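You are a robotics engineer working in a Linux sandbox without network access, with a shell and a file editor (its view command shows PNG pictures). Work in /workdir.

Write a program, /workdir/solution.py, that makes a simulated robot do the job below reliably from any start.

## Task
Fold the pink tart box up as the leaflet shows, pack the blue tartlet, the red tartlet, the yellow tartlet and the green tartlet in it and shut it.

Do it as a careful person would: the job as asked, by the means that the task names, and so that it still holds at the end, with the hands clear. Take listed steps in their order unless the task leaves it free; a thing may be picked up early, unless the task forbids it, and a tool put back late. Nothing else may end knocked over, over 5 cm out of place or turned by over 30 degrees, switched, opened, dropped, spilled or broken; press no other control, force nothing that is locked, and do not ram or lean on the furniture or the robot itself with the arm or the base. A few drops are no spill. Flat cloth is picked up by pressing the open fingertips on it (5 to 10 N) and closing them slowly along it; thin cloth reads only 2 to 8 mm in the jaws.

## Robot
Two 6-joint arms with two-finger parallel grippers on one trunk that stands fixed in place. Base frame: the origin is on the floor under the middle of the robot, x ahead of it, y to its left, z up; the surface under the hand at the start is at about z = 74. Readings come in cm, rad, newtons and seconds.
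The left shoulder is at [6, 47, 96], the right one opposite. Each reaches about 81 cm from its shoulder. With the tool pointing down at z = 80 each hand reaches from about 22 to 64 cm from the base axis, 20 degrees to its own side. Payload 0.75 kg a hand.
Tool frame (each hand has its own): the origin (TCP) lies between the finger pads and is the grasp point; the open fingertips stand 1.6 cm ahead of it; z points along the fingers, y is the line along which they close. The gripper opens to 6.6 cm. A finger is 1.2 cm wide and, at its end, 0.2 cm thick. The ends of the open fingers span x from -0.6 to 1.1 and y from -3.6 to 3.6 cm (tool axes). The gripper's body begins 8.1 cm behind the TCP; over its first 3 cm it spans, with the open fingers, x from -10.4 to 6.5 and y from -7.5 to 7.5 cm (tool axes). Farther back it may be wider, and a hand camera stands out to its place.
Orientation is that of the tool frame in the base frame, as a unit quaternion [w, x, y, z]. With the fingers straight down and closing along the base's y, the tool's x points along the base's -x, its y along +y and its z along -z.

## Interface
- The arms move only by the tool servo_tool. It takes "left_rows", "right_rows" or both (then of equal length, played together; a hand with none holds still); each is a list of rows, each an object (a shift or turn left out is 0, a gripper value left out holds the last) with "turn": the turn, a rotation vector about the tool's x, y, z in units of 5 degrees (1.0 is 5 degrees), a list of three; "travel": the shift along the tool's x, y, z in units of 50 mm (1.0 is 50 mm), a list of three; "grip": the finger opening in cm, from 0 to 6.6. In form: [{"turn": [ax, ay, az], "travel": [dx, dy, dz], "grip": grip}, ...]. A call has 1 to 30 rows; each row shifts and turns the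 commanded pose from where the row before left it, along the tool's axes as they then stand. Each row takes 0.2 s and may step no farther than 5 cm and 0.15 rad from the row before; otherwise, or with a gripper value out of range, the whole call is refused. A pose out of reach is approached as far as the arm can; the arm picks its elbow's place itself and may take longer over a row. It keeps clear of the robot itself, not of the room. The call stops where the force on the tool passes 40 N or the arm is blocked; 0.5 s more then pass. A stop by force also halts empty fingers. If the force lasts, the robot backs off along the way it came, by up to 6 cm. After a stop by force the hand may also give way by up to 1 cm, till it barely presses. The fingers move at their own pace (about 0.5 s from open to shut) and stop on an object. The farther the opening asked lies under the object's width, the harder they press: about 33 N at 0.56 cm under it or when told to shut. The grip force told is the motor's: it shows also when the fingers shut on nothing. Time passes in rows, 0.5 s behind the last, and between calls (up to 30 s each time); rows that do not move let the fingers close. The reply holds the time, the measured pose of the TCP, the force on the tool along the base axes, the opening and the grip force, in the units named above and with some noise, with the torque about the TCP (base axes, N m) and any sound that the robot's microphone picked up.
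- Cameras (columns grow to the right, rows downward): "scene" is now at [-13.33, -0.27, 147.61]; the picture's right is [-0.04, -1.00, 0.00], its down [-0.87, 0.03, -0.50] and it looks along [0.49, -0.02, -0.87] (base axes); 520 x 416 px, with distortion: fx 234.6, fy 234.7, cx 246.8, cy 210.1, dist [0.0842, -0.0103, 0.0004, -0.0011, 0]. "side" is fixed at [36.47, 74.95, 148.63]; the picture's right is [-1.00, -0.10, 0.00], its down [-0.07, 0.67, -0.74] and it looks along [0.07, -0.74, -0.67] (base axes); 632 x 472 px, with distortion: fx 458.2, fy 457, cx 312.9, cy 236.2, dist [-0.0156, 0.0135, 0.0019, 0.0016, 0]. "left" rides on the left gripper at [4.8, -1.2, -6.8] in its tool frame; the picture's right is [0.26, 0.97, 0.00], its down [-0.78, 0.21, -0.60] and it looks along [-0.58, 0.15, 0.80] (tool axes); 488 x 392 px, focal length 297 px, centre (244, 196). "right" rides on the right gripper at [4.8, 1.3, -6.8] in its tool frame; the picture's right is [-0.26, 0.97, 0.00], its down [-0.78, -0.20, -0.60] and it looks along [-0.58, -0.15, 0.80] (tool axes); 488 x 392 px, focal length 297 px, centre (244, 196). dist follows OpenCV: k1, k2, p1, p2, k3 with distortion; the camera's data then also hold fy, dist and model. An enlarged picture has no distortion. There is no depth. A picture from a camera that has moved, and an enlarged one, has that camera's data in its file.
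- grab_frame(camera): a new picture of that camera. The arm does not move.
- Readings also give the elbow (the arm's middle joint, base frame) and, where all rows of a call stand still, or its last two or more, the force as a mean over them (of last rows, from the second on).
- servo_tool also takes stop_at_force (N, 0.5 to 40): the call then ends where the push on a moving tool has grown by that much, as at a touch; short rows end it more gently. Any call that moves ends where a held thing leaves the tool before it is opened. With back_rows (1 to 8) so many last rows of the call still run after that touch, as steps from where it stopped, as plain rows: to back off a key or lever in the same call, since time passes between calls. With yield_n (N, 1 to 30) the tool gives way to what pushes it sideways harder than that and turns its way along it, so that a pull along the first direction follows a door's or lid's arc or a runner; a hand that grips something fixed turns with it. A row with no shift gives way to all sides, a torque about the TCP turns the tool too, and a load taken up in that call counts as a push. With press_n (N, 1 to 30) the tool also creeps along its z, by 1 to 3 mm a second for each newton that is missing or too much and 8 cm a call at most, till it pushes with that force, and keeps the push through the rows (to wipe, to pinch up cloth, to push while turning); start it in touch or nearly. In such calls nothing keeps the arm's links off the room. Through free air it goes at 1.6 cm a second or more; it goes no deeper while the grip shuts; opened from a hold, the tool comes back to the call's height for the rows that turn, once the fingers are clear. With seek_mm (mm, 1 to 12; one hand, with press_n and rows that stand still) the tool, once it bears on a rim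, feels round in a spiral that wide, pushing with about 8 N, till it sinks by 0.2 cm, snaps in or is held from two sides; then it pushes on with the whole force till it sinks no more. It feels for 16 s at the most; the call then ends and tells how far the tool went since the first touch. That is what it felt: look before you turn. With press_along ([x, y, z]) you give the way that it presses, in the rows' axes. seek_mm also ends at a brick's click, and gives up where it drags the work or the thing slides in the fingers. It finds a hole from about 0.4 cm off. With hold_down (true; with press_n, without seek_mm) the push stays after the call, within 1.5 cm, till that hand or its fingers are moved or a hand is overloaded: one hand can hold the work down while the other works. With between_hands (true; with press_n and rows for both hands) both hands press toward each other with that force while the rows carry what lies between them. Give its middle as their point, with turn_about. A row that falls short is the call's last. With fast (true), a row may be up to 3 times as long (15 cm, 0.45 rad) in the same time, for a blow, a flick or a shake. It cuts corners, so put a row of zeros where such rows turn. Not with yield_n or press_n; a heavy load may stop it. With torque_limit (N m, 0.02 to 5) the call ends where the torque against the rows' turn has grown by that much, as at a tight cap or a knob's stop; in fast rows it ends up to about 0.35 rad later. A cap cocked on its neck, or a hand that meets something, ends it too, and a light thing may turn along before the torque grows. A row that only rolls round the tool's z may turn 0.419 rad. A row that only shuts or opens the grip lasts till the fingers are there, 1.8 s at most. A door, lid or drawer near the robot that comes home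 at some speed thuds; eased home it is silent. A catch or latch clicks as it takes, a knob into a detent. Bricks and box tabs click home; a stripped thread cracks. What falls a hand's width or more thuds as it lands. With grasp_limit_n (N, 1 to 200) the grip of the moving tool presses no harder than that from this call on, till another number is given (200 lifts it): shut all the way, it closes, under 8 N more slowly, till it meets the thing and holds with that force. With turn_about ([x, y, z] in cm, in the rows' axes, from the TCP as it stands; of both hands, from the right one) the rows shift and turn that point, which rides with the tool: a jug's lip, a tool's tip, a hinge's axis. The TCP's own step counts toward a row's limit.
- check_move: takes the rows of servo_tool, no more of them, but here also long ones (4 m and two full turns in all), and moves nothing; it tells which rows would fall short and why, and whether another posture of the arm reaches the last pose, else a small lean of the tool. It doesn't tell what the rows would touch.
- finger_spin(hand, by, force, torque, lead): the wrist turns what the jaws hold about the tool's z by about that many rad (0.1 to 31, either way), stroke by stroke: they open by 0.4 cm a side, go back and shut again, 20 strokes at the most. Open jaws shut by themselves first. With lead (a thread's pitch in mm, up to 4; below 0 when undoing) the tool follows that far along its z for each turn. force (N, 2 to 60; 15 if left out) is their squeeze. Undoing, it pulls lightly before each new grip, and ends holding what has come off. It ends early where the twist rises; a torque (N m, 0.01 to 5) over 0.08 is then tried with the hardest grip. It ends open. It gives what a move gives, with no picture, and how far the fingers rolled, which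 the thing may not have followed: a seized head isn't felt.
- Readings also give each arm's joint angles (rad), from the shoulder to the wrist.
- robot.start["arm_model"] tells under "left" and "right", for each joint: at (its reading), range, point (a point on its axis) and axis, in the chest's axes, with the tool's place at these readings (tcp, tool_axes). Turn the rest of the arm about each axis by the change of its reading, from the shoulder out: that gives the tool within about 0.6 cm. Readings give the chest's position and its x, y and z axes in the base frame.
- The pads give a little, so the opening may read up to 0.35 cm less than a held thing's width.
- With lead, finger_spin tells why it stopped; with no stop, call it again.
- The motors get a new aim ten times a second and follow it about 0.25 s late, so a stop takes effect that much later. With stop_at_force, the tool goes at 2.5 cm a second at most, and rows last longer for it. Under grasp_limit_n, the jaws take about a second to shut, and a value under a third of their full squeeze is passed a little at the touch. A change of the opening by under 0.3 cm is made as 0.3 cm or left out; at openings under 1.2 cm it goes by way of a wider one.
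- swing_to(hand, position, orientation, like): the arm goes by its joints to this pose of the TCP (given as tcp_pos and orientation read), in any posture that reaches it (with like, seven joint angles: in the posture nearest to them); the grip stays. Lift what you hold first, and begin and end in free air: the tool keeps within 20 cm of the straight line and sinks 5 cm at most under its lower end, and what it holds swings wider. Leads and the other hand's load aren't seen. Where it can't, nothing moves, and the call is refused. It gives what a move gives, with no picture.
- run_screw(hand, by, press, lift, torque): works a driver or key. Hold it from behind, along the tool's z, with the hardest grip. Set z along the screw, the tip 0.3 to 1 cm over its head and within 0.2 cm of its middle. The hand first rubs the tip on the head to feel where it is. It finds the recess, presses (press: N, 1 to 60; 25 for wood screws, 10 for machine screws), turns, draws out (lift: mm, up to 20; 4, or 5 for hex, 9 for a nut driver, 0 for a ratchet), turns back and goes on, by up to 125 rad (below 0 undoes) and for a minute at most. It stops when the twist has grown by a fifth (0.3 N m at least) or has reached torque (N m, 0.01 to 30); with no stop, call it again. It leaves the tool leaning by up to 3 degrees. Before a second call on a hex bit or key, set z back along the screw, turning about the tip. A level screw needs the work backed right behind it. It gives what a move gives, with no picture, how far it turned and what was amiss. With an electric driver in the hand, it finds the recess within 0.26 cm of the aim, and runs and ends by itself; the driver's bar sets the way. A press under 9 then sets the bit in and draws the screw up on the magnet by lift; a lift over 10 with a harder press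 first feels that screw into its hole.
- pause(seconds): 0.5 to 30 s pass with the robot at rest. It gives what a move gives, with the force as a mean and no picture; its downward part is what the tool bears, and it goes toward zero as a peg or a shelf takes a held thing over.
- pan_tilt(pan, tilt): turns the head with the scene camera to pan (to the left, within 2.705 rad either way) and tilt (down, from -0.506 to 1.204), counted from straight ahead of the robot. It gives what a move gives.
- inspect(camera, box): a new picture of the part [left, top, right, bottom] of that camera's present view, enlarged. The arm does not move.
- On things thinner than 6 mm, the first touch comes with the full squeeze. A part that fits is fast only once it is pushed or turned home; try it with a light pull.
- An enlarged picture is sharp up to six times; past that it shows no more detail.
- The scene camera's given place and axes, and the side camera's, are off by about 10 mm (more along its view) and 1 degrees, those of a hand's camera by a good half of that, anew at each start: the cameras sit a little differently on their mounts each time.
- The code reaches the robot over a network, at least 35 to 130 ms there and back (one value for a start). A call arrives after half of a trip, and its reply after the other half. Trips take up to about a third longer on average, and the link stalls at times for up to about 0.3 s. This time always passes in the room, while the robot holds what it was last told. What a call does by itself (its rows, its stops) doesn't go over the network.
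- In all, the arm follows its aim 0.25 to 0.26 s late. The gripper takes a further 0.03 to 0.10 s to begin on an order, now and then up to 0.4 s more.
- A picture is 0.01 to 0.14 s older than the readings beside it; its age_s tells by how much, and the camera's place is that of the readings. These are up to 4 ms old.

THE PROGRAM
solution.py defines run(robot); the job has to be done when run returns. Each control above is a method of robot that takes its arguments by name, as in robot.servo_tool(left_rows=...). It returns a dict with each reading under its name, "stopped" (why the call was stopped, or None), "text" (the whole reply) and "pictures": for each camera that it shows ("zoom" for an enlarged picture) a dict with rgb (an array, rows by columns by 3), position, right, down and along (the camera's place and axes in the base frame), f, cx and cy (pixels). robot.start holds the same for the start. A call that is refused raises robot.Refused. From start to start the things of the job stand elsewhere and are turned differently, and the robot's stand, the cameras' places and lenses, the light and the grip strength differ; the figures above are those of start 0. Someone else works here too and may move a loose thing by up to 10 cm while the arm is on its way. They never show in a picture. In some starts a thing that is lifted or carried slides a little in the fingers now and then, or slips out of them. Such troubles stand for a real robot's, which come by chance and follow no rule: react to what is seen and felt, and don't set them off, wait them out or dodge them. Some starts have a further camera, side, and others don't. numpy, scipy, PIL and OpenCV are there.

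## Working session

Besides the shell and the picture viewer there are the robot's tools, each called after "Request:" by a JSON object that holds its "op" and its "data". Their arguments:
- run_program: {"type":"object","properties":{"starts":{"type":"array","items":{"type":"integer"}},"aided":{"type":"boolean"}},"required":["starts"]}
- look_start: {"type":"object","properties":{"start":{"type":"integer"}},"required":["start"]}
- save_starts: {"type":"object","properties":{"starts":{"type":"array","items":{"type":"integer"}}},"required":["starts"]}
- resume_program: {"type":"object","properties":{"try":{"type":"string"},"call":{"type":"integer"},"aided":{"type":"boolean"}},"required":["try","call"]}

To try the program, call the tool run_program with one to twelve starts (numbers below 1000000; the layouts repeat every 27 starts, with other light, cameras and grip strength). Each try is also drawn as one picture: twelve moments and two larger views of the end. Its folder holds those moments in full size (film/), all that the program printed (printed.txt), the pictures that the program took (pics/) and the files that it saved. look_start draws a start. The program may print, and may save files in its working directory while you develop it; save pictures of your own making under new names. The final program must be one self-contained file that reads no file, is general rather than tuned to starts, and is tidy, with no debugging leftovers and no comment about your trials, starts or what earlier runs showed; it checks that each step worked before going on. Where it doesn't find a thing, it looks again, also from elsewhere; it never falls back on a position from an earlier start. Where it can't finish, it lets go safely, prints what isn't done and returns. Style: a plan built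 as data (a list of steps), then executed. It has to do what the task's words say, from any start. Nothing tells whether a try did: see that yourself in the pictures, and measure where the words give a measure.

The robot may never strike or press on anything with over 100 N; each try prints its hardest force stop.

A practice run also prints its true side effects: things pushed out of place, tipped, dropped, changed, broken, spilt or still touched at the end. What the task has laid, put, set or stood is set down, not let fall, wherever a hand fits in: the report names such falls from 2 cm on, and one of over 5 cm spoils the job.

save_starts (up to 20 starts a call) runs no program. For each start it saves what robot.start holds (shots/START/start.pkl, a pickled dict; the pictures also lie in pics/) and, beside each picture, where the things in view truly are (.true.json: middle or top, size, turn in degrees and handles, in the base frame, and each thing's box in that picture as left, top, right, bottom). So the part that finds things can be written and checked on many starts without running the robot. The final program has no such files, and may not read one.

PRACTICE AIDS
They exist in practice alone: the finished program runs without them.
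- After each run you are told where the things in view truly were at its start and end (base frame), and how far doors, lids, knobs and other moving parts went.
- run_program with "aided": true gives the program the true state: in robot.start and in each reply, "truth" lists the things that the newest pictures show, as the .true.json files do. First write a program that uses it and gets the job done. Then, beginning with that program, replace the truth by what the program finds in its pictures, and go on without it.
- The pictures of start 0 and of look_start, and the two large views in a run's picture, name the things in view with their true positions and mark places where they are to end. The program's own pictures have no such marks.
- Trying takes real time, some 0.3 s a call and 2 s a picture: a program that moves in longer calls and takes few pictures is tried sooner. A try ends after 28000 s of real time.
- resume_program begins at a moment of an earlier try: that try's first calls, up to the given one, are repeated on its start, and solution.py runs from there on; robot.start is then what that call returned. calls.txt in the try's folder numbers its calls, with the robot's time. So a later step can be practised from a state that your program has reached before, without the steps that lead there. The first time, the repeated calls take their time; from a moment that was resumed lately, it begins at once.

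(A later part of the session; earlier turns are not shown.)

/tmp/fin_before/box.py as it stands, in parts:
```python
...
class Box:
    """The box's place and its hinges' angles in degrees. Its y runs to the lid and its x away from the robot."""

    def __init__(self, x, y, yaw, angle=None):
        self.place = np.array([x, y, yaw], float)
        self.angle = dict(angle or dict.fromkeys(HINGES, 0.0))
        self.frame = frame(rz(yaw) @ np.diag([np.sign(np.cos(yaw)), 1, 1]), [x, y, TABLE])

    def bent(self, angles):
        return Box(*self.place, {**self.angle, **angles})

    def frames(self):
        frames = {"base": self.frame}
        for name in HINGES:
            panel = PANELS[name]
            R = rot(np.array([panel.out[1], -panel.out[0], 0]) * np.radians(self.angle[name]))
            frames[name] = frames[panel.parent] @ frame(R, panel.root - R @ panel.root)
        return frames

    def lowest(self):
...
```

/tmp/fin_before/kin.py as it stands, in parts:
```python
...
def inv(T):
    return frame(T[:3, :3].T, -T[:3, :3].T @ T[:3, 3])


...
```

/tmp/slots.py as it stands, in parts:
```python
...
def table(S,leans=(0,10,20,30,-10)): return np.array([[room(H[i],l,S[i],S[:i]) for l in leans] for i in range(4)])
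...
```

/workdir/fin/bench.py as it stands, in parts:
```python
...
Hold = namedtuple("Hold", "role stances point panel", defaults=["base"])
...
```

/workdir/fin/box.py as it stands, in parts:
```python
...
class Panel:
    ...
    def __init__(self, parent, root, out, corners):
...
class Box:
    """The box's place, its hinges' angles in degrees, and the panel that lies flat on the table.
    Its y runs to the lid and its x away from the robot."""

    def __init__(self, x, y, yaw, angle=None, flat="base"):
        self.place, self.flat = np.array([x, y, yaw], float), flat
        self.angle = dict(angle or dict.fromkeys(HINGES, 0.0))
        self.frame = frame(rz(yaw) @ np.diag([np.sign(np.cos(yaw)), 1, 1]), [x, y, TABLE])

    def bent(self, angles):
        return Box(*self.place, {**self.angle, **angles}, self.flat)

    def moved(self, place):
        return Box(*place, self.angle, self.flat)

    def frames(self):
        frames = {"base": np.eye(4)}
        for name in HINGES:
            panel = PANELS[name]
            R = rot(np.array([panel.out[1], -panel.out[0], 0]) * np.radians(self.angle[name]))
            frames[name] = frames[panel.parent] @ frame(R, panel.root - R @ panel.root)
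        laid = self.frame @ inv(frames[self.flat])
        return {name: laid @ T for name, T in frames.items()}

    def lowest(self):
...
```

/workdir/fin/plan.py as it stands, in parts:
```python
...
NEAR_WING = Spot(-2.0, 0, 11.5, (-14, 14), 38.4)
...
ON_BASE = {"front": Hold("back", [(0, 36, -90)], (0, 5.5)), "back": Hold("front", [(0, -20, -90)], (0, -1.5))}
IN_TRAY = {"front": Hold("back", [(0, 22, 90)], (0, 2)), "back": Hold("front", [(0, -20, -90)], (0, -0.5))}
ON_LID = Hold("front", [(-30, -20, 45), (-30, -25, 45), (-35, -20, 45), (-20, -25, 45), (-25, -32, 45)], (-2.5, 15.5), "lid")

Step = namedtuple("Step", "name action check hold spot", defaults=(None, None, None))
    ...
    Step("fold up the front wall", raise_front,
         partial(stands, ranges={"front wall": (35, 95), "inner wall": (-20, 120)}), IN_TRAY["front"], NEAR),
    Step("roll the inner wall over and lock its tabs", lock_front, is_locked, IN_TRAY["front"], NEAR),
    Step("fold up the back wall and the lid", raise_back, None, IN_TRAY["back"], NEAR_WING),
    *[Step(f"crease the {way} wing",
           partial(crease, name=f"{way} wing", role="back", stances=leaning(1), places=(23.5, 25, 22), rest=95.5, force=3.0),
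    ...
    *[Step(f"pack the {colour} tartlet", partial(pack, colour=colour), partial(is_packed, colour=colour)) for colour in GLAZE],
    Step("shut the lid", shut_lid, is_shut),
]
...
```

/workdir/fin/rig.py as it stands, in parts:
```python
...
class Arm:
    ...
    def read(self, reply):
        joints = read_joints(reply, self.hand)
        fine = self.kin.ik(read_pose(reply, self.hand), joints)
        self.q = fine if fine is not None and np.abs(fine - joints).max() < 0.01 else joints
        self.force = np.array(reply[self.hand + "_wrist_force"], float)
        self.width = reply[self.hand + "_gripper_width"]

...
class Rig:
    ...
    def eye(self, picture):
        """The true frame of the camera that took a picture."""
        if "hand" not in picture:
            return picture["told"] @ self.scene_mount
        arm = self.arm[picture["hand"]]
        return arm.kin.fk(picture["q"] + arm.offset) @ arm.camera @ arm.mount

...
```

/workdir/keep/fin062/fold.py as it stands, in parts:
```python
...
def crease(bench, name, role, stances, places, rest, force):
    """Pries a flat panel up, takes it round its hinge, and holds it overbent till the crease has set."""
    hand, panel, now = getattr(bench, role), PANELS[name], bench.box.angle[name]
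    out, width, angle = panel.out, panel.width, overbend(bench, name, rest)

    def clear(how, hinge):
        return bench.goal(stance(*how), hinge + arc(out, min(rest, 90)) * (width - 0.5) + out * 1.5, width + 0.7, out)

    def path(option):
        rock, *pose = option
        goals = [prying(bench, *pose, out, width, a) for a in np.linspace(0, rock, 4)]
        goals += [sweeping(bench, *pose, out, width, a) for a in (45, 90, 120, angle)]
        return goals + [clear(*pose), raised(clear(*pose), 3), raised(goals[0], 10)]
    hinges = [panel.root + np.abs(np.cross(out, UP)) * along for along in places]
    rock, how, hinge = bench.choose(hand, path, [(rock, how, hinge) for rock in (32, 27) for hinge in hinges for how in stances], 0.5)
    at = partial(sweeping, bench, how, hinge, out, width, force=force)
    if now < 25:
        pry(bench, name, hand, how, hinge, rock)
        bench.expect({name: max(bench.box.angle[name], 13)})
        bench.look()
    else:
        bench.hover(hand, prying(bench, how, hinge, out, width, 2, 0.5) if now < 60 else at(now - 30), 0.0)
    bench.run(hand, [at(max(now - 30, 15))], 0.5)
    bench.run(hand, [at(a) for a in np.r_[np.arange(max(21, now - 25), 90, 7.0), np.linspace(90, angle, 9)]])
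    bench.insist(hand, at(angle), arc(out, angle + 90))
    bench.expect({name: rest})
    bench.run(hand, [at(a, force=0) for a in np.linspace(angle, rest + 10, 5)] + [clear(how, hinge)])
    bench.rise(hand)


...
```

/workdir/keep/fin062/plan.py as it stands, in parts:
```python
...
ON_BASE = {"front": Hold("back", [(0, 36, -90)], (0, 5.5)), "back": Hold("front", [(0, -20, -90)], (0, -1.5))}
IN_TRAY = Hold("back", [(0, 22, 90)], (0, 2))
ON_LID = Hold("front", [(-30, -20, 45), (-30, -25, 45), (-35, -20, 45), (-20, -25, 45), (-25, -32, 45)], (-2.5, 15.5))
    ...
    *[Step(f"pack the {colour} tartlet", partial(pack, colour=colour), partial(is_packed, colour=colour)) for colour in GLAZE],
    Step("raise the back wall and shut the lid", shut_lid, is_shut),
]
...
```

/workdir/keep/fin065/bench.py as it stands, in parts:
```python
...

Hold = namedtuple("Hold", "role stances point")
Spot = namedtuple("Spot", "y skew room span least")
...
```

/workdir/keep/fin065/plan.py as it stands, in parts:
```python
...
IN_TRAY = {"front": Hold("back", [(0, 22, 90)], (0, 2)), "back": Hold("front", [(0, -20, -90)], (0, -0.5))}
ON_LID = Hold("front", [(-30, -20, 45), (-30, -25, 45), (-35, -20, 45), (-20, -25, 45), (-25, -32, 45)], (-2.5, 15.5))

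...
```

```bash
cd /workdir && cat fin/bench.py
```

```text
HALF_TIP = 0.45
STAND = (18.1, 86.6)
WORK_X, WORK_YAW = 39.8, 1.5
TABLE_VIEW = [(x, y, TABLE) for x in (22, 80) for y in (-62, 62)]
BOX_VIEW = [(x, y, 0) for x in (-15, 15) for y in (-21, 35)] + [(0, 8, 24)]

Hold = namedtuple("Hold", "role stances point panel", defaults=["base"])
Spot = namedtuple("Spot", "y skew room span least")


def stance(toward_x=0.0, toward_y=0.0, roll=0.0):
    """A tool that points down, rolled (0: closing along y), its wrist then leant toward y and toward x; in degrees."""
    a, b, c = np.radians([toward_x, toward_y, roll])
    return ry(a) @ rx(-b) @ rz(c) @ ry(np.pi)


def outreach(arm, point, lean, roll=0.0, swerve=0.0):
    """A tool that leans from straight down the way the arm reaches out to a point; in degrees."""
    way = point - arm.kin.shoulder
    return rz(np.arctan2(way[1], way[0]) + np.radians(swerve)) @ ry(np.radians(180 - lean)) @ rz(np.radians(roll))


def arc(out, angle):
    """The direction of a panel that lay along out and is raised by angle (degrees)."""
    return out * np.cos(np.radians(angle)) + UP * np.sin(np.radians(angle))


def through(at, *keys, n=4):
    """The goals that at gives on the way from one tuple of its arguments to the next."""
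    return [at(*v) for a, b in zip(keys, keys[1:]) for v in np.linspace(a, b, n + 1)[1:]]


def raised(goal, height):
    return Goal(shifted(goal.at, UP * height), goal.grip, tip=goal.tip)


def hand_balls(arm, q, grip):
    """Middles and radii of balls that enclose a hand and its forearm."""
    elbow, wrist, T = arm.kin.chain(q + arm.offset)
    balls = ([(0, y, -8.4, 2.2) for y in (-6, -3, 0, 3, 6)] + [(x, 0, -12.6, 3.1) for x in (-10.5, -7, -3.5)]
             + [(5, -1.2 * SIDE[arm.hand], -8, 1.9), (0, 0, -12, 4), (0, 0, -17, 4.2)]
             + [(0, s * (grip / 2 + y), z, r) for s in (-1, 1) for y, z, r in ((1.6, -5, 2.2), (0.8, -1.8, 1.4))])
    balls = np.array(balls, float)
    fore = wrist + np.linspace(0, 1, 7)[:, None] * (elbow - wrist)
    return np.r_[apply(T, balls[:, :3]), fore], np.r_[balls[:, 3], np.full(7, 4.2)]


class Bench:
    """What is known of the table, and moves given in the box's frame. The hands are named by the box's end that they work at."""

    def __init__(self, robot):
        self.rig = Rig(robot)
        self.arm, self.calibration = self.rig.arm, Calibration(self.rig)
        self.box, self.leaflet = Box(WORK_X, 0, 0), None
        self.tartlets, self.fallen, self.missed = {}, set(), []
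        self.holding, self.overbent = None, {}

    @property
    def locked(self):
        """Whether the inner wall's tabs have been heard to click into their slots."""
        return "click" in self.rig.heard

    @property
    def B(self):
        return self.box.frame

    @property
    def sense(self):
        """1 where the lid lies to the left, else -1."""
        return np.sign(np.cos(self.box.place[2]))

    @property
    def front(self):
        return "right" if self.sense > 0 else "left"

    @property
    def back(self):
        return "left" if self.sense > 0 else "right"

    def holds(self, hand):
        return self.holding is not None and getattr(self, self.holding.role) == hand

    def look(self, *unsure):
        """Finds the box anew. Each of unsure is a tuple of hinges that may stand at any angle."""
        self.box.flat = self.holding.panel if self.holding else "base"
        picture = self.rig.scene_picture(apply(self.B, BOX_VIEW))
        box, votes = fit_box(picture, self.box, {})
        if votes[0].sum() < 3 * votes[1].sum():
            found = search_box(self.rig.scene_picture(TABLE_VIEW), self.box, self.box.place[2] + np.radians(np.arange(-40, 41, 4)))
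            if np.linalg.norm(found.place[:2] - box.place[:2]) > 3:
                picture = self.rig.scene_picture(apply(found.frame, BOX_VIEW))
            box = max(fit_box(picture, box, {}), fit_box(picture, found, {}), key=lambda fit: merit(fit[1]))[0]
        for names in unsure:
            box = scan_hinges(picture, box, names)
        box, votes = fit_box(picture, box, {name: 3 for name in HINGES if box.angle[name]}, 0.5, (6, 3))
        if merit(votes) < 20:
            raise Failed("the box cannot be made out")
        self.box = box
        return picture

    def expect(self, angles):
        self.box = self.box.bent(angles)

    def goal(self, R, point, grip=0.0, finger=None, push=(0, 0, 0), corner=-UP):
        """The tool turned as R with a fingertip's corner at point; finger and corner are the ways in which they lie."""
        y = 0.0 if finger is None else np.sign(R[:, 1] @ finger) * grip / 2
        tip, mirror = np.array([HALF_TIP * np.clip(R[:, 0] @ corner * 5, -1, 1), y, TIP]), np.diag([1, self.sense, 1])
        return Goal(self.B @ frame(R @ mirror, point - R @ tip), grip, self.B[:3, :3] @ push, mirror @ tip)

    def off_leaflet(self, points):
        """How far points keep off the propped-up leaflet and the space behind it."""
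        if self.leaflet is None:
            return np.full(len(points), 99.0)
        x, y, z = apply(inv(self.leaflet), points).T
        return np.max([0.5 * z - 0.87 * x, np.abs(y) - 20.5, z - 30], 0)

    def leeway(self, hand, goals):
        """How well a path keeps off joint limits, the table, the leaflet, the robot's stand and the other hand; 1 or more is good."""
        arm, other = self.arm[hand], self.arm["left" if hand == "right" else "right"]
        there, size = hand_balls(other, other.aim, other.grip)
        worst, joints, walls = [], [arm.solve(goal.at) for goal in goals], 4 * (self.box.angle["near side"] > 45)
        if any(q is None for q in joints) or np.ptp(joints, axis=0).max() > 4.5:
            return np.full(8, -9.0)
        for goal, q in zip(goals, joints):
            here, radii = hand_balls(arm, q, goal.grip)
            inside = np.abs(apply(inv(self.B), here[:11])[:, :2]).max(1) < 8.2 + radii[:11] / 2
            worst.append([(q[4] - 0.1) / 0.25, (q[2] - 0.4) / 0.45, (3.0 - abs(q[3])) / 0.2, (3.0 - abs(q[5])) / 0.15,
                          (np.linalg.norm(here[:, None] - there, axis=2) - radii[:, None] - size).min() / 1.5,
                          (here[:11, 2] - walls * inside - radii[:11] - TABLE).min() / 2.5,
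                          (np.maximum(here[:, 0] - STAND[0], here[:, 2] - STAND[1]) - radii).min() / 0.5,
                          (self.off_leaflet(here) - radii).min() + 0.5])
        return np.min(worst, 0)

    def choose(self, hand, path, options, enough=1.0):
        """The first of some options whose path has enough leeway, else the one with the most."""
        scores = [min(self.leeway(hand, path(option)).min(), enough) for option in options]
        if max(scores) < -0.3:
            raise Failed(f"the {hand} hand has no room")
        return options[int(np.argmax(scores))]

    def run(self, hand, goals, speed=2.0, **options):
        self.rig.run([{hand: goal} for goal in goals], speed, **options)

    def rise(self, *hands, height=14.0):
        """Goes straight up as far as a tool can keep its turn, and the rest of the way by the shoulder."""
        straight, swung = {}, {}
        for hand in hands:
            arm, T = self.arm[hand], self.arm[hand].goal()
            q = arm.aim
            while T[2, 3] < TABLE + height - 0.25:
                higher = arm.solve(shifted(T, UP * 0.5))
                if higher is None or np.abs(higher - q).max() > 0.15:
                    swing = (TABLE + height - T[2, 3]) / np.linalg.norm((T[:3, 3] - arm.kin.shoulder)[:2])
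                    swung[hand] = Goal(q - np.eye(6)[1] * swing)
                    break
                q, T = higher, shifted(T, UP * 0.5)
                straight[hand] = Goal(T)
        if straight or swung:
            self.rig.run([stage for stage in (straight, swung) if stage], 3.0)

    def travel(self, hand, goal):
        """Goes by the joints to a goal in free air, by way of a point nearer its own side where the other hand is in the way."""
        arm = self.arm[hand]
        inner = min(arm.goal(), goal.at, key=lambda T: T[1, 3] * SIDE[hand])

        def room(goals):
            ends = [arm.aim] + [arm.solve(goal.at) for goal in goals]
            if any(q is None for q in ends):
                return -9
            way = np.concatenate([np.linspace(a, b, 14) for a, b in zip(ends, ends[1:])])
            return min(self.leeway(hand, [Goal(arm.kin.fk(q + arm.offset), OPEN) for q in way])[4:].min(), 2.0)
        vias = [[Goal(shifted(inner, (dx, dy * SIDE[hand], dz)), goal.grip)]
                for dx, dy, dz in ((0, 7, 0), (0, 12, 3), (-5, 10, 3), (5, 10, 3))]
        self.run(hand, max([[goal]] + [via + [goal] for via in vias], key=room), 3.5, joints=True)

    def park(self, *hands):
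        """Takes hands up and aside, out of the head camera's view of the table."""
        if any(map(self.holds, hands)):
            self.holding = None
        ends = {hand: frame(stance(-10, 10 * SIDE[hand], -45 * SIDE[hand]), [32, 42 * SIDE[hand], TABLE + 24]) for hand in hands}
        away = [hand for hand in hands if np.abs(ends[hand] - self.arm[hand].goal()).max() > 2]
        self.rise(*away, height=24.0 if self.box.angle["back wall"] > 25 else 14.0)
        for hand in sorted(away, key=lambda hand: -self.arm[hand].goal()[1, 3] * SIDE[hand]):
            self.travel(hand, Goal(ends[hand]))

    def let_go(self):
        """Frees whatever the hands pinch or press, opens them wide so that nothing hangs on a finger, and parks them."""
        def open_by(gap):
            self.rig.run([{hand: Goal(grip=min(arm.width + gap, OPEN)) for hand, arm in self.arm.items()}], rows=5, grasp_limit_n=200)

        def ease_off():
            self.rig.run([{hand: Goal(arm.aim - np.eye(6)[1] * 0.025) for hand, arm in self.arm.items()}], rows=3)
        self.holding = None
        for move in [partial(open_by, 1.5), ease_off, partial(open_by, OPEN)] + [partial(self.park, *SIDE)] * 3:
            with suppress(Failed, self.rig.robot.Refused):
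                move()

    def hover(self, hand, goal, gap=1.0, height=12.0, settle=True):
        """Comes down from above to rest a gap over a goal."""
        self.travel(hand, raised(goal, max(TABLE + height - goal.at[2, 3], gap)))
        self.run(hand, [raised(goal, gap)])
        if settle:
            self.rig.settle(hand)

    def plant(self, hand, goal, force):
        self.run(hand, [goal, Goal(push=-UP * force)], rows=3)

    def bear(self, hand, reading):
        """Presses harder till the hand's force reading has come up to a value."""
        arm = self.arm[hand]
        for _ in range(4):
            missing = reading - np.linalg.norm(arm.force)
            if missing > 1.2:
                self.run(hand, [Goal(push=arm.push - UP * min(missing / 1.7, 5))] * 4)

    def insist(self, hand, goal, normal):
        """Changes the push along a normal until the fingertip rests at its goal."""
        arm, n = self.arm[hand], self.B[:3, :3] @ normal
        for _ in range(4):
            self.rig.wait(1.5)
            miss = (apply(goal.at, goal.tip) - apply(arm.pose(), goal.tip)) @ n
            give = ((arm.kin.jacobian(arm.q)[:3].T @ n) ** 2 / arm.STIFF).sum() / 100
            if abs(miss) > 0.08:
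                self.run(hand, [Goal(push=arm.push + n * np.clip(miss / give, -3, 3))], rows=2)

    def wanted(self, spot):
        """The box as it should lie at a spot: square to the robot, and nearer to it where the leaflet leaves too little room."""
        yaw = np.radians(90 - (90 - WORK_YAW) * self.sense)
        for x in np.arange(WORK_X, spot.least, -0.25):
            box = self.box.moved([x, (spot.y - spot.skew * (WORK_X - x)) * self.sense, yaw])
            if self.off_leaflet(apply(box.frame, [(spot.room, y, 0) for y in np.linspace(*spot.span, 15)])).min() > 0:
                break
        return box

    def astray(self, spot):
        """How far the box lies from a spot, and by how many degrees it is turned."""
        miss = self.wanted(spot).place - self.box.place
        return np.hypot(miss[0], miss[1] / 1.5), abs(np.degrees(wrap(miss[2])))

    def way_to(self, spot, n=12):
        """The box on its way from where it lies to a spot."""
        miss = self.wanted(spot).place - self.box.place
        return [self.box.moved(self.box.place + np.r_[miss[:2], wrap(miss[2])] * t) for t in np.linspace(0, 1, n + 1)]

    def drag(self, spot):
        """Drags the box to a spot and squares it, one fingertip on its base and one on its lid, a stretch at a time."""
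        def places(point):
            return np.array([apply(box.frame, [*point, CARD]) for box in self.way_to(spot)])

        def stretch(hand, point):
            return np.abs(np.linalg.norm((places(point) - self.arm[hand].kin.shoulder)[:, :2], axis=1) - 44).max()

        def track(hand, option):
            point, lean, roll = option
            turns = [outreach(self.arm[hand], p, lean, roll) for p in places(point)]
            return [Goal(frame(R, p - R @ [0, 0, TIP] + UP * HALF_TIP * abs(R[2, 0])), 0.0) for R, p in zip(turns, places(point))]
        self.park(*SIDE)
        self.look()
        flat, options = self.box.angle["far side"] < 20, {}
        points = {self.front: product((0, 5, -5), [-4.5]) if flat else [(0, 1)],
                  self.back: product((0, 5, -5) if flat else [0], (22, 18))}
        for hand in points:
            ways = product(sorted(points[hand], key=partial(stretch, hand)), (10, 20, 0, 30, -10), (0, 90, -90))
            options[hand] = self.choose(hand, partial(track, hand), list(ways))
            self.hover(hand, track(hand, options[hand])[0])
        before = self.box.place
        self.look()
        if np.abs(self.box.place - before).max() > 1.5:
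            raise Failed("the box has been moved")
        for _ in range(7):
            tracks, stages = {hand: track(hand, option) for hand, option in options.items()}, []
            n = int(120 / max(10, *(np.linalg.norm(goals[-1].at[:3, 3] - goals[0].at[:3, 3]) for goals in tracks.values()))) + 1
            for hand, goals in tracks.items():
                pull = goals[-1].at[:3, 3] - goals[0].at[:3, 3]
                push, rest = 3 * pull / max(np.linalg.norm(pull), 1.0) - UP * 7, [Goal(push=-UP * 7)] * 3
                dragging = [Goal(goal.at, 0.0, push) for goal in goals[:n]]
                stages.append([raised(goals[0], 1), goals[0], goals[0]] + rest + dragging + rest + [raised(goals[n - 1], 1)])
            self.rig.run([dict(zip(options, stage)) for stage in zip(*stages)], 0.6)
            self.box = self.way_to(spot)[n - 1]
            self.look()
            if np.all(np.less(self.astray(spot), (0.7, 1.5))):
                break
        self.park(*SIDE)

    def slide(self, hand, spot):
        """Slides the box to a spot by the hand that holds it down."""
        arm, way = self.arm[hand], np.r_[self.wanted(spot).place[:2] - self.box.place[:2], 0]
        light = Goal(push=-UP * 7)
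        self.run(hand, [light, Goal(shifted(arm.goal(), way), push=unit(way) * 3 - UP * 7), light, Goal(push=arm.push)], 0.5, rows=3)
        self.box = self.box.moved(self.box.place + way)
        self.look()

    def hold(self, hold, spot, tolerance):
        """Sees to it that the box lies at a spot, with a hand holding it down."""
        hand = getattr(self, hold.role)

        def at(how):
            return self.goal(stance(*how), [*hold.point, CARD])

        def on_point():
            return np.linalg.norm(apply(inv(self.B) @ self.arm[hand].pose(), [0, 0, TIP])[:2] - hold.point) < 1.6
        self.look()
        if np.any(np.greater(self.astray(spot), (10, tolerance))):
            self.drag(spot)
        if self.holding != hold or not on_point():
            self.park(*SIDE)
            self.look()
            goal = at(self.choose(hand, lambda how: [at(how)], hold.stances))
            self.hover(hand, goal)
            self.look()
            if not on_point():
                raise Failed("the box has been moved")
            self.plant(hand, goal, 14)
            self.holding = hold
            self.look()
        if self.astray(spot)[0] > 0.8:
            self.slide(hand, spot)
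```

```bash
cd /workdir && cat fin/head.py fin/fold.py
```

```text
"""Folds the pink tart box up, packs four tartlets in it and shuts it. Lengths are in cm, forces in N."""
SET = 0.66


def leaning(end):
    """Stances with the wrist leant toward an end of the box, the fingers closing along x."""
    return [(0, end * lean, end * roll) for roll in (90, -90) for lean in (12, 20, 5, 25, 0, 30)]


def prying(bench, how, hinge, out, width, angle, short=0.0, down=0.0, squeeze=0.0):
    """The hand astride a flat panel, rocked by an angle over its inner fingertip; the outer one is short of the edge by so much."""
    R, grip = rot(np.cross(out, UP) * np.radians(angle - 3)) @ stance(*how), min(width + 1.5, OPEN)
    goal = bench.goal(R, hinge + out * (width + short - grip) + UP * MID, grip, -out, -UP * down)
    goal.grip -= squeeze
    return goal


def pry(bench, name, hand, how, hinge, angle=31):
    """Lifts a flat panel's edge: slides one fingertip up to it, bears on the other behind the hinge, and rocks the hand
    with a growing pinch."""
    arm, out, width = bench.arm[hand], PANELS[name].out, PANELS[name].width
    at, far = partial(prying, bench, how, hinge, out, width), out[0] > 0

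    def rocked(a, down):
        """At a far edge the pinch makes the arm yield toward its own side, which the aim makes up for."""
        goal = at(a, -0.25, down, 3)
        goal.at = shifted(goal.at, -Y * SIDE[hand] * far * (0.35 + a / 60))
        return goal
    for hardest in (7.5, 10, 8.5):
        bench.hover(hand, at(0, 0.5))
        bench.run(hand, [at(0, 0.5), at(0, 0.5, 3), at(0, -0.25, 3), at(0, -0.25, 6)], rows=3)
        down = np.clip(20 - np.linalg.norm(arm.force) / 2, 4, 15 if far else 10.5)
        bench.run(hand, [at(0, -0.25, down)], rows=3)
        for pinch, angles in ((3.5, [0] * 6 + [*np.linspace(0.5, 4, 8)]), (5.5, np.linspace(5, 11, 5)),
                              (hardest, np.linspace(13, angle, 10))):
            bench.run(hand, [rocked(a, down) for a in angles], grasp_limit_n=pinch)
        bench.rig.wait(5)
        held, eased = arm.width > width - 1.0, min(arm.width + 0.1, OPEN)
        bench.run(hand, [Goal(grip=eased, push=arm.push / 2), Goal(grip=eased, push=-UP), at(angle, 0.5, 1)], rows=3)
        bench.run(hand, [at(2, 0.5)], rows=3, grasp_limit_n=200)
        if held:
            return
        bench.rise(hand)
        bench.look((name,))
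        if bench.box.angle[name] > 20:
            return bench.hover(hand, at(2, 0.5), 0.0)
    raise Failed(f"the {name}'s edge could not be lifted")


def sweeping(bench, how, hinge, out, width, angle, force=0.0):
    """The outer fingertip behind a panel that is raised by an angle."""
    along, normal = arc(out, angle), arc(out, angle + 90)
    if angle < 90:
        point = hinge + along * (width - min((90 - angle) / 45, 1)) - UP * 1.3 + out * MID
    else:
        point = hinge + along * (width - 1.3) - normal * MID
    point[2] = max(point[2], 0.25)
    return bench.goal(stance(*how), point, width + 0.7, out, normal * force * min(angle / 90, 1))


def overbend(bench, name, rest):
    """The angle at which a panel has to be held for it to come to rest at another; a crease keeps the share SET of a bend."""
    now = bench.box.angle[name]
    again = name in bench.overbent and now > 45
    bench.overbent[name] = min(bench.overbent[name] + (rest - now) / SET if again else rest / SET + 18, 172)
    return bench.overbent[name]


def crease(bench, name, role, stances, places, rest, force):
    """Pries a flat panel up, takes it round its hinge, and holds it overbent till the crease has set."""
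    hand, panel, now = getattr(bench, role), PANELS[name], bench.box.angle[name]
    out, width, angle = panel.out, panel.width, overbend(bench, name, rest)

    def clear(how, hinge):
        return bench.goal(stance(*how), hinge + arc(out, min(rest, 90)) * (width - 0.5) + out * 1.5, width + 0.7, out)

    def path(option):
        rock, *pose = option
        goals = [prying(bench, *pose, out, width, a) for a in np.linspace(0, rock, 4)]
        goals += [sweeping(bench, *pose, out, width, a) for a in (45, 90, 120, angle)]
        return goals + [clear(*pose), raised(clear(*pose), 3), raised(goals[0], 10)]
    hinges = [panel.root + np.abs(np.cross(out, UP)) * along for along in places]
    rock, how, hinge = bench.choose(hand, path, [(rock, how, hinge) for rock in (32, 27) for hinge in hinges for how in stances], 0.5)
    at = partial(sweeping, bench, how, hinge, out, width, force=force)
    if now < 18:
        pry(bench, name, hand, how, hinge, rock)
        bench.expect({name: max(bench.box.angle[name], 13)})
        bench.look()
    else:
        bench.hover(hand, prying(bench, how, hinge, out, width, 2, 0.5) if now < 60 else at(now - 30), 0.0)
    bench.run(hand, [at(max(now - 30, 15))], 0.5)
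    bench.run(hand, [at(a) for a in np.r_[np.arange(max(21, now - 25), 90, 7.0), np.linspace(90, angle, 9)]])
    bench.insist(hand, at(angle), arc(out, angle + 90))
    bench.expect({name: rest})
    bench.run(hand, [at(a, force=0) for a in np.linspace(angle, rest + 10, 5)] + [clear(how, hinge)])
    bench.rise(hand)


def tuck(bench, way, end, rest):
    """Turns an ear in with the outer finger, then pinches it against its side till the crease has set."""
    hand, name, e, outward = getattr(bench, end), f"{way} {end} ear", ENDS[end], WAYS[way] * X
    root, now, angle = outward * 8.16 + [0, e * 7.82, 1.8], bench.box.angle[name], min(overbend(bench, name, rest), 160)

    def along(a):
        return e * Y * np.cos(np.radians(a)) - outward * np.sin(np.radians(a))

    def turn(how, a, gap=0.0):
        point = root + along(a) * 4.3 - along(a + 90) * (MID + gap)
        return bench.goal(stance(*how), point, min(OPEN, 3.0 - min(a, 0) / 12), outward, along(a + 90) * max(a, 0) / 90, -e * Y)

    def pinch(how, a, gap=0.0):
        point = root + along(a) * 4.3 - along(a + 90) * (MID + gap)
        grip = min(OPEN, (root - point) @ outward + MID + max(135 - a, 0) / 25)
        return bench.goal(stance(*how), point, grip, -outward, corner=-e * Y)
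    how = bench.choose(hand, lambda how: [turn(how, -45, 1.6), turn(how, 95), pinch(how, 28, 1.2), pinch(how, 90), pinch(how, angle)],
                       [(0, e * lean, e * 90) for lean in (24, 20)])
    turn, pinch = partial(turn, how), partial(pinch, how)
    if now < 45:
        bench.hover(hand, turn(-45, 1.6), 0.0, settle=False)
        bench.run(hand, [turn(-30, 1.0), turn(-15, 0.4)] + [turn(a) for a in range(0, 101, 10)], 0.9)
        bench.rig.wait(3)
        bench.run(hand, [turn(80), turn(60), turn(40), turn(35, 0.5)])
        bench.rise(hand, height=9.5)
    bench.hover(hand, pinch(28, 1.2), 0.0, 9.5 if now < 45 else 12.0)
    bench.run(hand, [pinch(a) for a in np.linspace(45, angle, 15)])
    bench.rig.wait(9)
    bench.expect({name: rest})
    bench.run(hand, [pinch(a) for a in np.linspace(angle, 90, 5)] + [pinch(85, 1.0)])
    bench.rise(hand)


def inner_wall(wall, bend, reach):
    """A point of the inner wall, with the front wall raised by one angle and the inner wall bent from it by another."""
    top = wall + np.interp(bend, [0, 110, 180], [0, 18, 75])
    return np.array([0, -8.16, MID]) + arc(-Y, wall) * 5.7 + arc(-Y, top) * 0.67 + arc(-Y, wall + bend) * reach


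def raise_front(bench):
    """Takes the inner wall by its faces, stands the front wall up by it, and holds it till the crease has set."""
    hand, panel = bench.front, PANELS["inner wall"]
    how = bench.choose(hand, lambda how: [prying(bench, how, panel.root, -Y, panel.width, a) for a in (0, 16, 31)],
                       [(x, 0, 0) for x in (0, -10, 10)])

    def lift(wall, bend, lap, grip):
        point = inner_wall(wall, bend, panel.width - min((90 - wall - bend) / 45, 1)) - UP * lap - Y * MID
        point[2] = max(point[2], 0.25)
        return bench.goal(stance(*how), point, grip, -Y)

    def carry(wall, bend, grip, force):
        return bench.goal(stance(how[0], wall + bend - 90, how[2]), inner_wall(wall, bend, 2.9), grip, push=Y * force)
    if bench.box.angle["front wall"] + bench.box.angle["inner wall"] < 25:
        pry(bench, "inner wall", hand, how, panel.root)
    else:
        bench.hover(hand, prying(bench, how, panel.root, -Y, panel.width, 2, 0.5), 0.0)
    bench.run(hand, [lift(0, 15, 1.3, 6.0)], 0.5)
    bench.run(hand, through(lift, (0, 15, 1.3, 6.0), (0, 35, 1.3, 5.0), (3, 60, 1.6, 3.5), (10, 80, 2.4, 1.6), n=5), 0.6)
    bench.run(hand, [carry(10, 80, 0, 1)], rows=4)
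    bench.run(hand, through(carry, (10, 80, 0, 1), (50, 42, 0, 2), (86, 10, 0, 2), n=7))
    bench.rig.wait(8)
    bench.expect({"front wall": 49, "inner wall": 28})
    bench.run(hand, through(carry, (86, 10, 0, 2), (55, 22, 0, 0), (55, 22, 3, 0)))
    bench.run(hand, [Goal(bench.arm[hand].goal() @ frame(p=[0, 0, -4.5]))])
    bench.rise(hand, height=16.0)


def roll_over(bench):
    """Curls the inner wall over the ears with one finger while the other backs the front wall, and pinches it."""
    hand, x, now = bench.front, 3.5, bench.box.angle

    def at(wall, bend, lean, slack):
        normal = arc(-Y, wall + bend + 90)
        point = inner_wall(wall, bend, 3.7) - normal * (MID + 0.2 * (wall + bend < 150)) + X * x
        grip = min(OPEN, max(point[1] + 8.16 + MID, 0.95) / np.cos(np.radians(lean)) + slack)
        return bench.goal(stance(0, -lean, 0), point, grip, Y, normal * min(bend, 100, 200 - bend) / 40)

    def backing(wall):
        return bench.goal(stance(0, -50, 0), [x, -8.16, MID] + arc(-Y, wall) * 4.5 - arc(-Y, wall + 90) * MID, OPEN, -Y, Y * wall / 45)
    if now["wall top"] + now["inner wall"] < 55:
        keys = [(28, 10, 35, 4), (51, 12, 35, 4), (72, 28, 35, 4), (86, 48, 35, 3), (90, 85, 32, 0.8), (90, 125, 24, 0.6)]
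        path, above = [at(*keys[0])] + through(at, *keys[:4]) + through(at, *keys[3:], n=6), UP * 6 - Y
    else:
        keys = [(90, 80, 35, 0.1), (90, 125, 24, 0.2)]
        path, above = through(backing, [now["front wall"] - 8], [88], n=8) + [at(*keys[0])] + through(at, *keys, n=7), UP * 4 - Y * 5
    bench.choose(hand, lambda _: path[::3], [None])
    bench.hover(hand, Goal(shifted(path[0].at, bench.B[:3, :3] @ above), path[0].grip), 0.0, 15.0, settle=False)
    bench.run(hand, [Goal(path[0].at)])
    bench.run(hand, path[1:], 0.8)
    bench.expect({"front wall": 90, "wall top": 59, "inner wall": 121})
    bench.park(bench.back)
    bench.run(hand, through(at, keys[-1], (90, 150, 8, 0.6), (90, 165, 0, 0.3)), rows=2)
    bench.run(hand, [bench.goal(stance(), [x, -7.82, 2.3], 0, push=-UP * 5)], rows=10)


def pressing(bench, how, y, up=0.0):
    """The shut fingers' ends on the wall top, their lower corner at y."""
    return bench.goal(stance(*how), [-5.5, y, 6.1 + up])


def press_top(bench, how, y):
    """Presses on the wall top while the pinch is eased, till the tabs click.
    Gives the side to which the fingers slid off, if they did."""
    hand, pincher = bench.back, bench.front
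    bench.run(hand, [pressing(bench, how, y, 1.0)])
    bench.rig.settle(hand)
    bench.plant(hand, pressing(bench, how, y), 8)
    bench.run(pincher, [Goal(grip=0)], rows=3, grasp_limit_n=6)
    for reading, grip in ((20, 0), (25, 0), (30, 0), (32, 0), (32, 0.95), (33, 0.95), (33, 1.25), (33, 0)):
        tip = apply(inv(bench.B) @ bench.arm[hand].pose(), [0, 0, TIP])
        if bench.locked:
            break
        if tip[2] < 5.4:
            return np.sign(tip[1] + 7.8)
        bench.bear(hand, reading)
        bench.run(pincher, [Goal(grip=grip)])
        bench.rig.wait(4)
    return 0


def lock_front(bench):
    """Rolls the inner wall over, and presses its top down till the tabs are heard to click into their slots."""
    hand, pincher = bench.back, bench.front
    roll_over(bench)
    bench.look()
    y = (apply(inv(bench.B) @ bench.arm[pincher].pose(), [0, 0, TIP])[1] - 7.75) / 2 + 0.35

    def away(how):
        return Goal(shifted(pressing(bench, how, y, 5).at, bench.B[:3, :3] @ [-3, 3, 0]), 0)
    how = bench.choose(hand, lambda how: [pressing(bench, how, y), pressing(bench, how, y, 1.5), away(how)],
                       [(-30, 15, -90), (-30, 20, -90), (-35, 20, -90)])
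    bench.travel(hand, away(how))
    for _ in range(3):
        slid = press_top(bench, how, y)
        if not slid:
            break
        bench.run(hand, [Goal(), raised(Goal(bench.arm[hand].pose()), 3.5)], rows=3)
        y -= 0.35 * slid
    bench.run(pincher, [Goal(grip=2.6 if bench.locked else OPEN)] * 3)
    bench.run(hand, [Goal(), pressing(bench, how, y, 1.5)], rows=3)
    bench.run(hand, [away(how)], 3.0)
    bench.run(pincher, [Goal(shifted(bench.arm[pincher].pose(), UP * 7))], grasp_limit_n=200)
    bench.park(hand)
    bench.park(pincher)
```

```bash
cd /workdir && python3 - <<'EOF'
import re
def sub(path, old, new, count=1):
    s = open(path).read()
    assert s.count(old) >= 1, (path, old)
    s = s.replace(old, new) if count == 0 else s.replace(old, new, count)
    open(path, "w").write(s)

import shutil
shutil.copy("keep/fin062/lid.py", "fin/lid.py")
sub("fin/bench.py", 'Hold = namedtuple("Hold", "role stances point panel", defaults=["base"])', 'Hold = namedtuple("Hold", "role stances point")')
sub("fin/bench.py", '        self.box.flat = self.holding.panel if self.holding else "base"\n', '')
sub("fin/box.py", '''    """The box's place, its hinges' angles in degrees, and the panel that lies flat on the table.
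    Its y runs to the lid and its x away from the robot."""
''', '''    """The box's place and its hinges' angles in degrees. Its y runs to the lid and its x away from the robot."""
''')
sub("fin/box.py", '''    def __init__(self, x, y, yaw, angle=None, flat="base"):
        self.place, self.flat = np.array([x, y, yaw], float), flat
''', '''    def __init__(self, x, y, yaw, angle=None):
        self.place = np.array([x, y, yaw], float)
''')
sub("fin/box.py", 'return Box(*self.place, {**self.angle, **angles}, self.flat)', 'return Box(*self.place, {**self.angle, **angles})')
sub("fin/box.py", 'return Box(*place, self.angle, self.flat)', 'return Box(*place, self.angle)')
sub("fin/box.py", 'frames = {"base": np.eye(4)}', 'frames = {"base": self.frame}')
sub("fin/box.py", '''        laid = self.frame @ inv(frames[self.flat])
        return {name: laid @ T for name, T in frames.items()}
''', '''        return frames
''')
sub("fin/fold.py", "    if now < 18:\n", "    if now < 25:\n")
sub("fin/plan.py", '''IN_TRAY = {"front": Hold("back", [(0, 22, 90)], (0, 2)), "back": Hold("front", [(0, -20, -90)], (0, -0.5))}''', '''IN_TRAY = Hold("back", [(0, 22, 90)], (0, 2))''')
sub("fin/plan.py", ', (-2.5, 15.5), "lid")', ', (-2.5, 15.5))')
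sub("fin/plan.py", 'IN_TRAY["front"]', 'IN_TRAY', 0)
sub("fin/plan.py", '''    Step("fold up the back wall and the lid", raise_back, None, IN_TRAY["back"], NEAR_WING),\n''', '')
sub("fin/plan.py", 'Step("shut the lid", shut_lid, is_shut)', 'Step("raise the back wall and shut the lid", shut_lid, is_shut)')
EOF
diff -r keep/fin062 fin; cat dev/build.sh
```

```text
diff -r keep/fin062/bench.py fin/bench.py
56c56,61
<         self.holding, self.overbent, self.locked = None, {}, False
---
>         self.holding, self.overbent = None, {}
> 
>     @property
>     def locked(self):
>         """Whether the inner wall's tabs have been heard to click into their slots."""
>         return "click" in self.rig.heard
224c229
<             box = Box(x, (spot.y - spot.skew * (WORK_X - x)) * self.sense, yaw, self.box.angle)
---
>             box = self.box.moved([x, (spot.y - spot.skew * (WORK_X - x)) * self.sense, yaw])
237c242
<         return [Box(*(self.box.place + np.r_[miss[:2], wrap(miss[2])] * t), self.box.angle) for t in np.linspace(0, 1, n + 1)]
---
>         return [self.box.moved(self.box.place + np.r_[miss[:2], wrap(miss[2])] * t) for t in np.linspace(0, 1, n + 1)]
284c289
<         self.box = Box(*(self.box.place + way), self.box.angle)
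---
>         self.box = self.box.moved(self.box.place + way)
diff -r keep/fin062/box.py fin/box.py
81a82,84
>     def moved(self, place):
>         return Box(*place, self.angle)
> 
diff -r keep/fin062/fold.py fin/fold.py
208c208
<         if "click" in bench.rig.heard:
---
>         if bench.locked:
220c220
<     hand, pincher, bench.rig.heard = bench.back, bench.front, ""
---
>     hand, pincher = bench.back, bench.front
236,238d235
<     bench.locked = "click" in bench.rig.heard
<     if bench.locked:
<         bench.expect({"wall top": 86, "inner wall": 94})
diff -r keep/fin062/plan.py fin/plan.py
66a67,68
>     if bench.locked:
>         bench.expect({"front wall": 90, "wall top": 86, "inner wall": 94})
diff -r keep/fin062/rig.py fin/rig.py
107c107
<     def take(self, reply):
---
>     def listen(self, reply):
108a109,111
>         return reply
> 
>     def take(self, reply):
111c114
<         return reply
---
>         return self.listen(reply)
137c140
<         picture = dict(self.robot.inspect(camera="scene", box=part)["pictures"]["zoom"])
---
>         picture = dict(self.listen(self.robot.inspect(camera="scene", box=part))["pictures"]["zoom"])
diff -r keep/fin062/track.py fin/track.py
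63c63
<         return Box(*(box.place + x[:3]), {**box.angle, **{name: box.angle[name] + a for name, a in zip(doubts, x[3:])}})
---
>         return box.moved(box.place + x[:3]).bent({name: box.angle[name] + a for name, a in zip(doubts, x[3:])})
89c89
<             for start in starts if start is box or start.lowest() > TABLE - 0.7]
---
>             for start in starts if start is box or start.lowest() > min(box.lowest(), TABLE) - 0.7]
99c99
<         turned, shape = Box(*box.place[:2], yaw, box.angle), np.zeros((161, 161), "f4")
---
>         turned, shape = box.moved([*box.place[:2], yaw]), np.zeros((161, 161), "f4")
106c106
<     return Box(*max(options)[1:], box.angle)
---
>     return box.moved(max(options)[1:])
#!/bin/bash
# build.sh [STOP]: with a number, a traced build that ends after that step; without, the final file
cd /workdir; { for f in head kin box see track tart rig calib bench fold lid pack plan; do cat fin/$f.py; [ $f = plan ] || { echo; [ $f = head ] || echo; }; done; if [ -n "$1" ]; then echo "STOP=$1"; cat dev/trace.py; fi; } > solution.py
python3 -m py_compile solution.py
```

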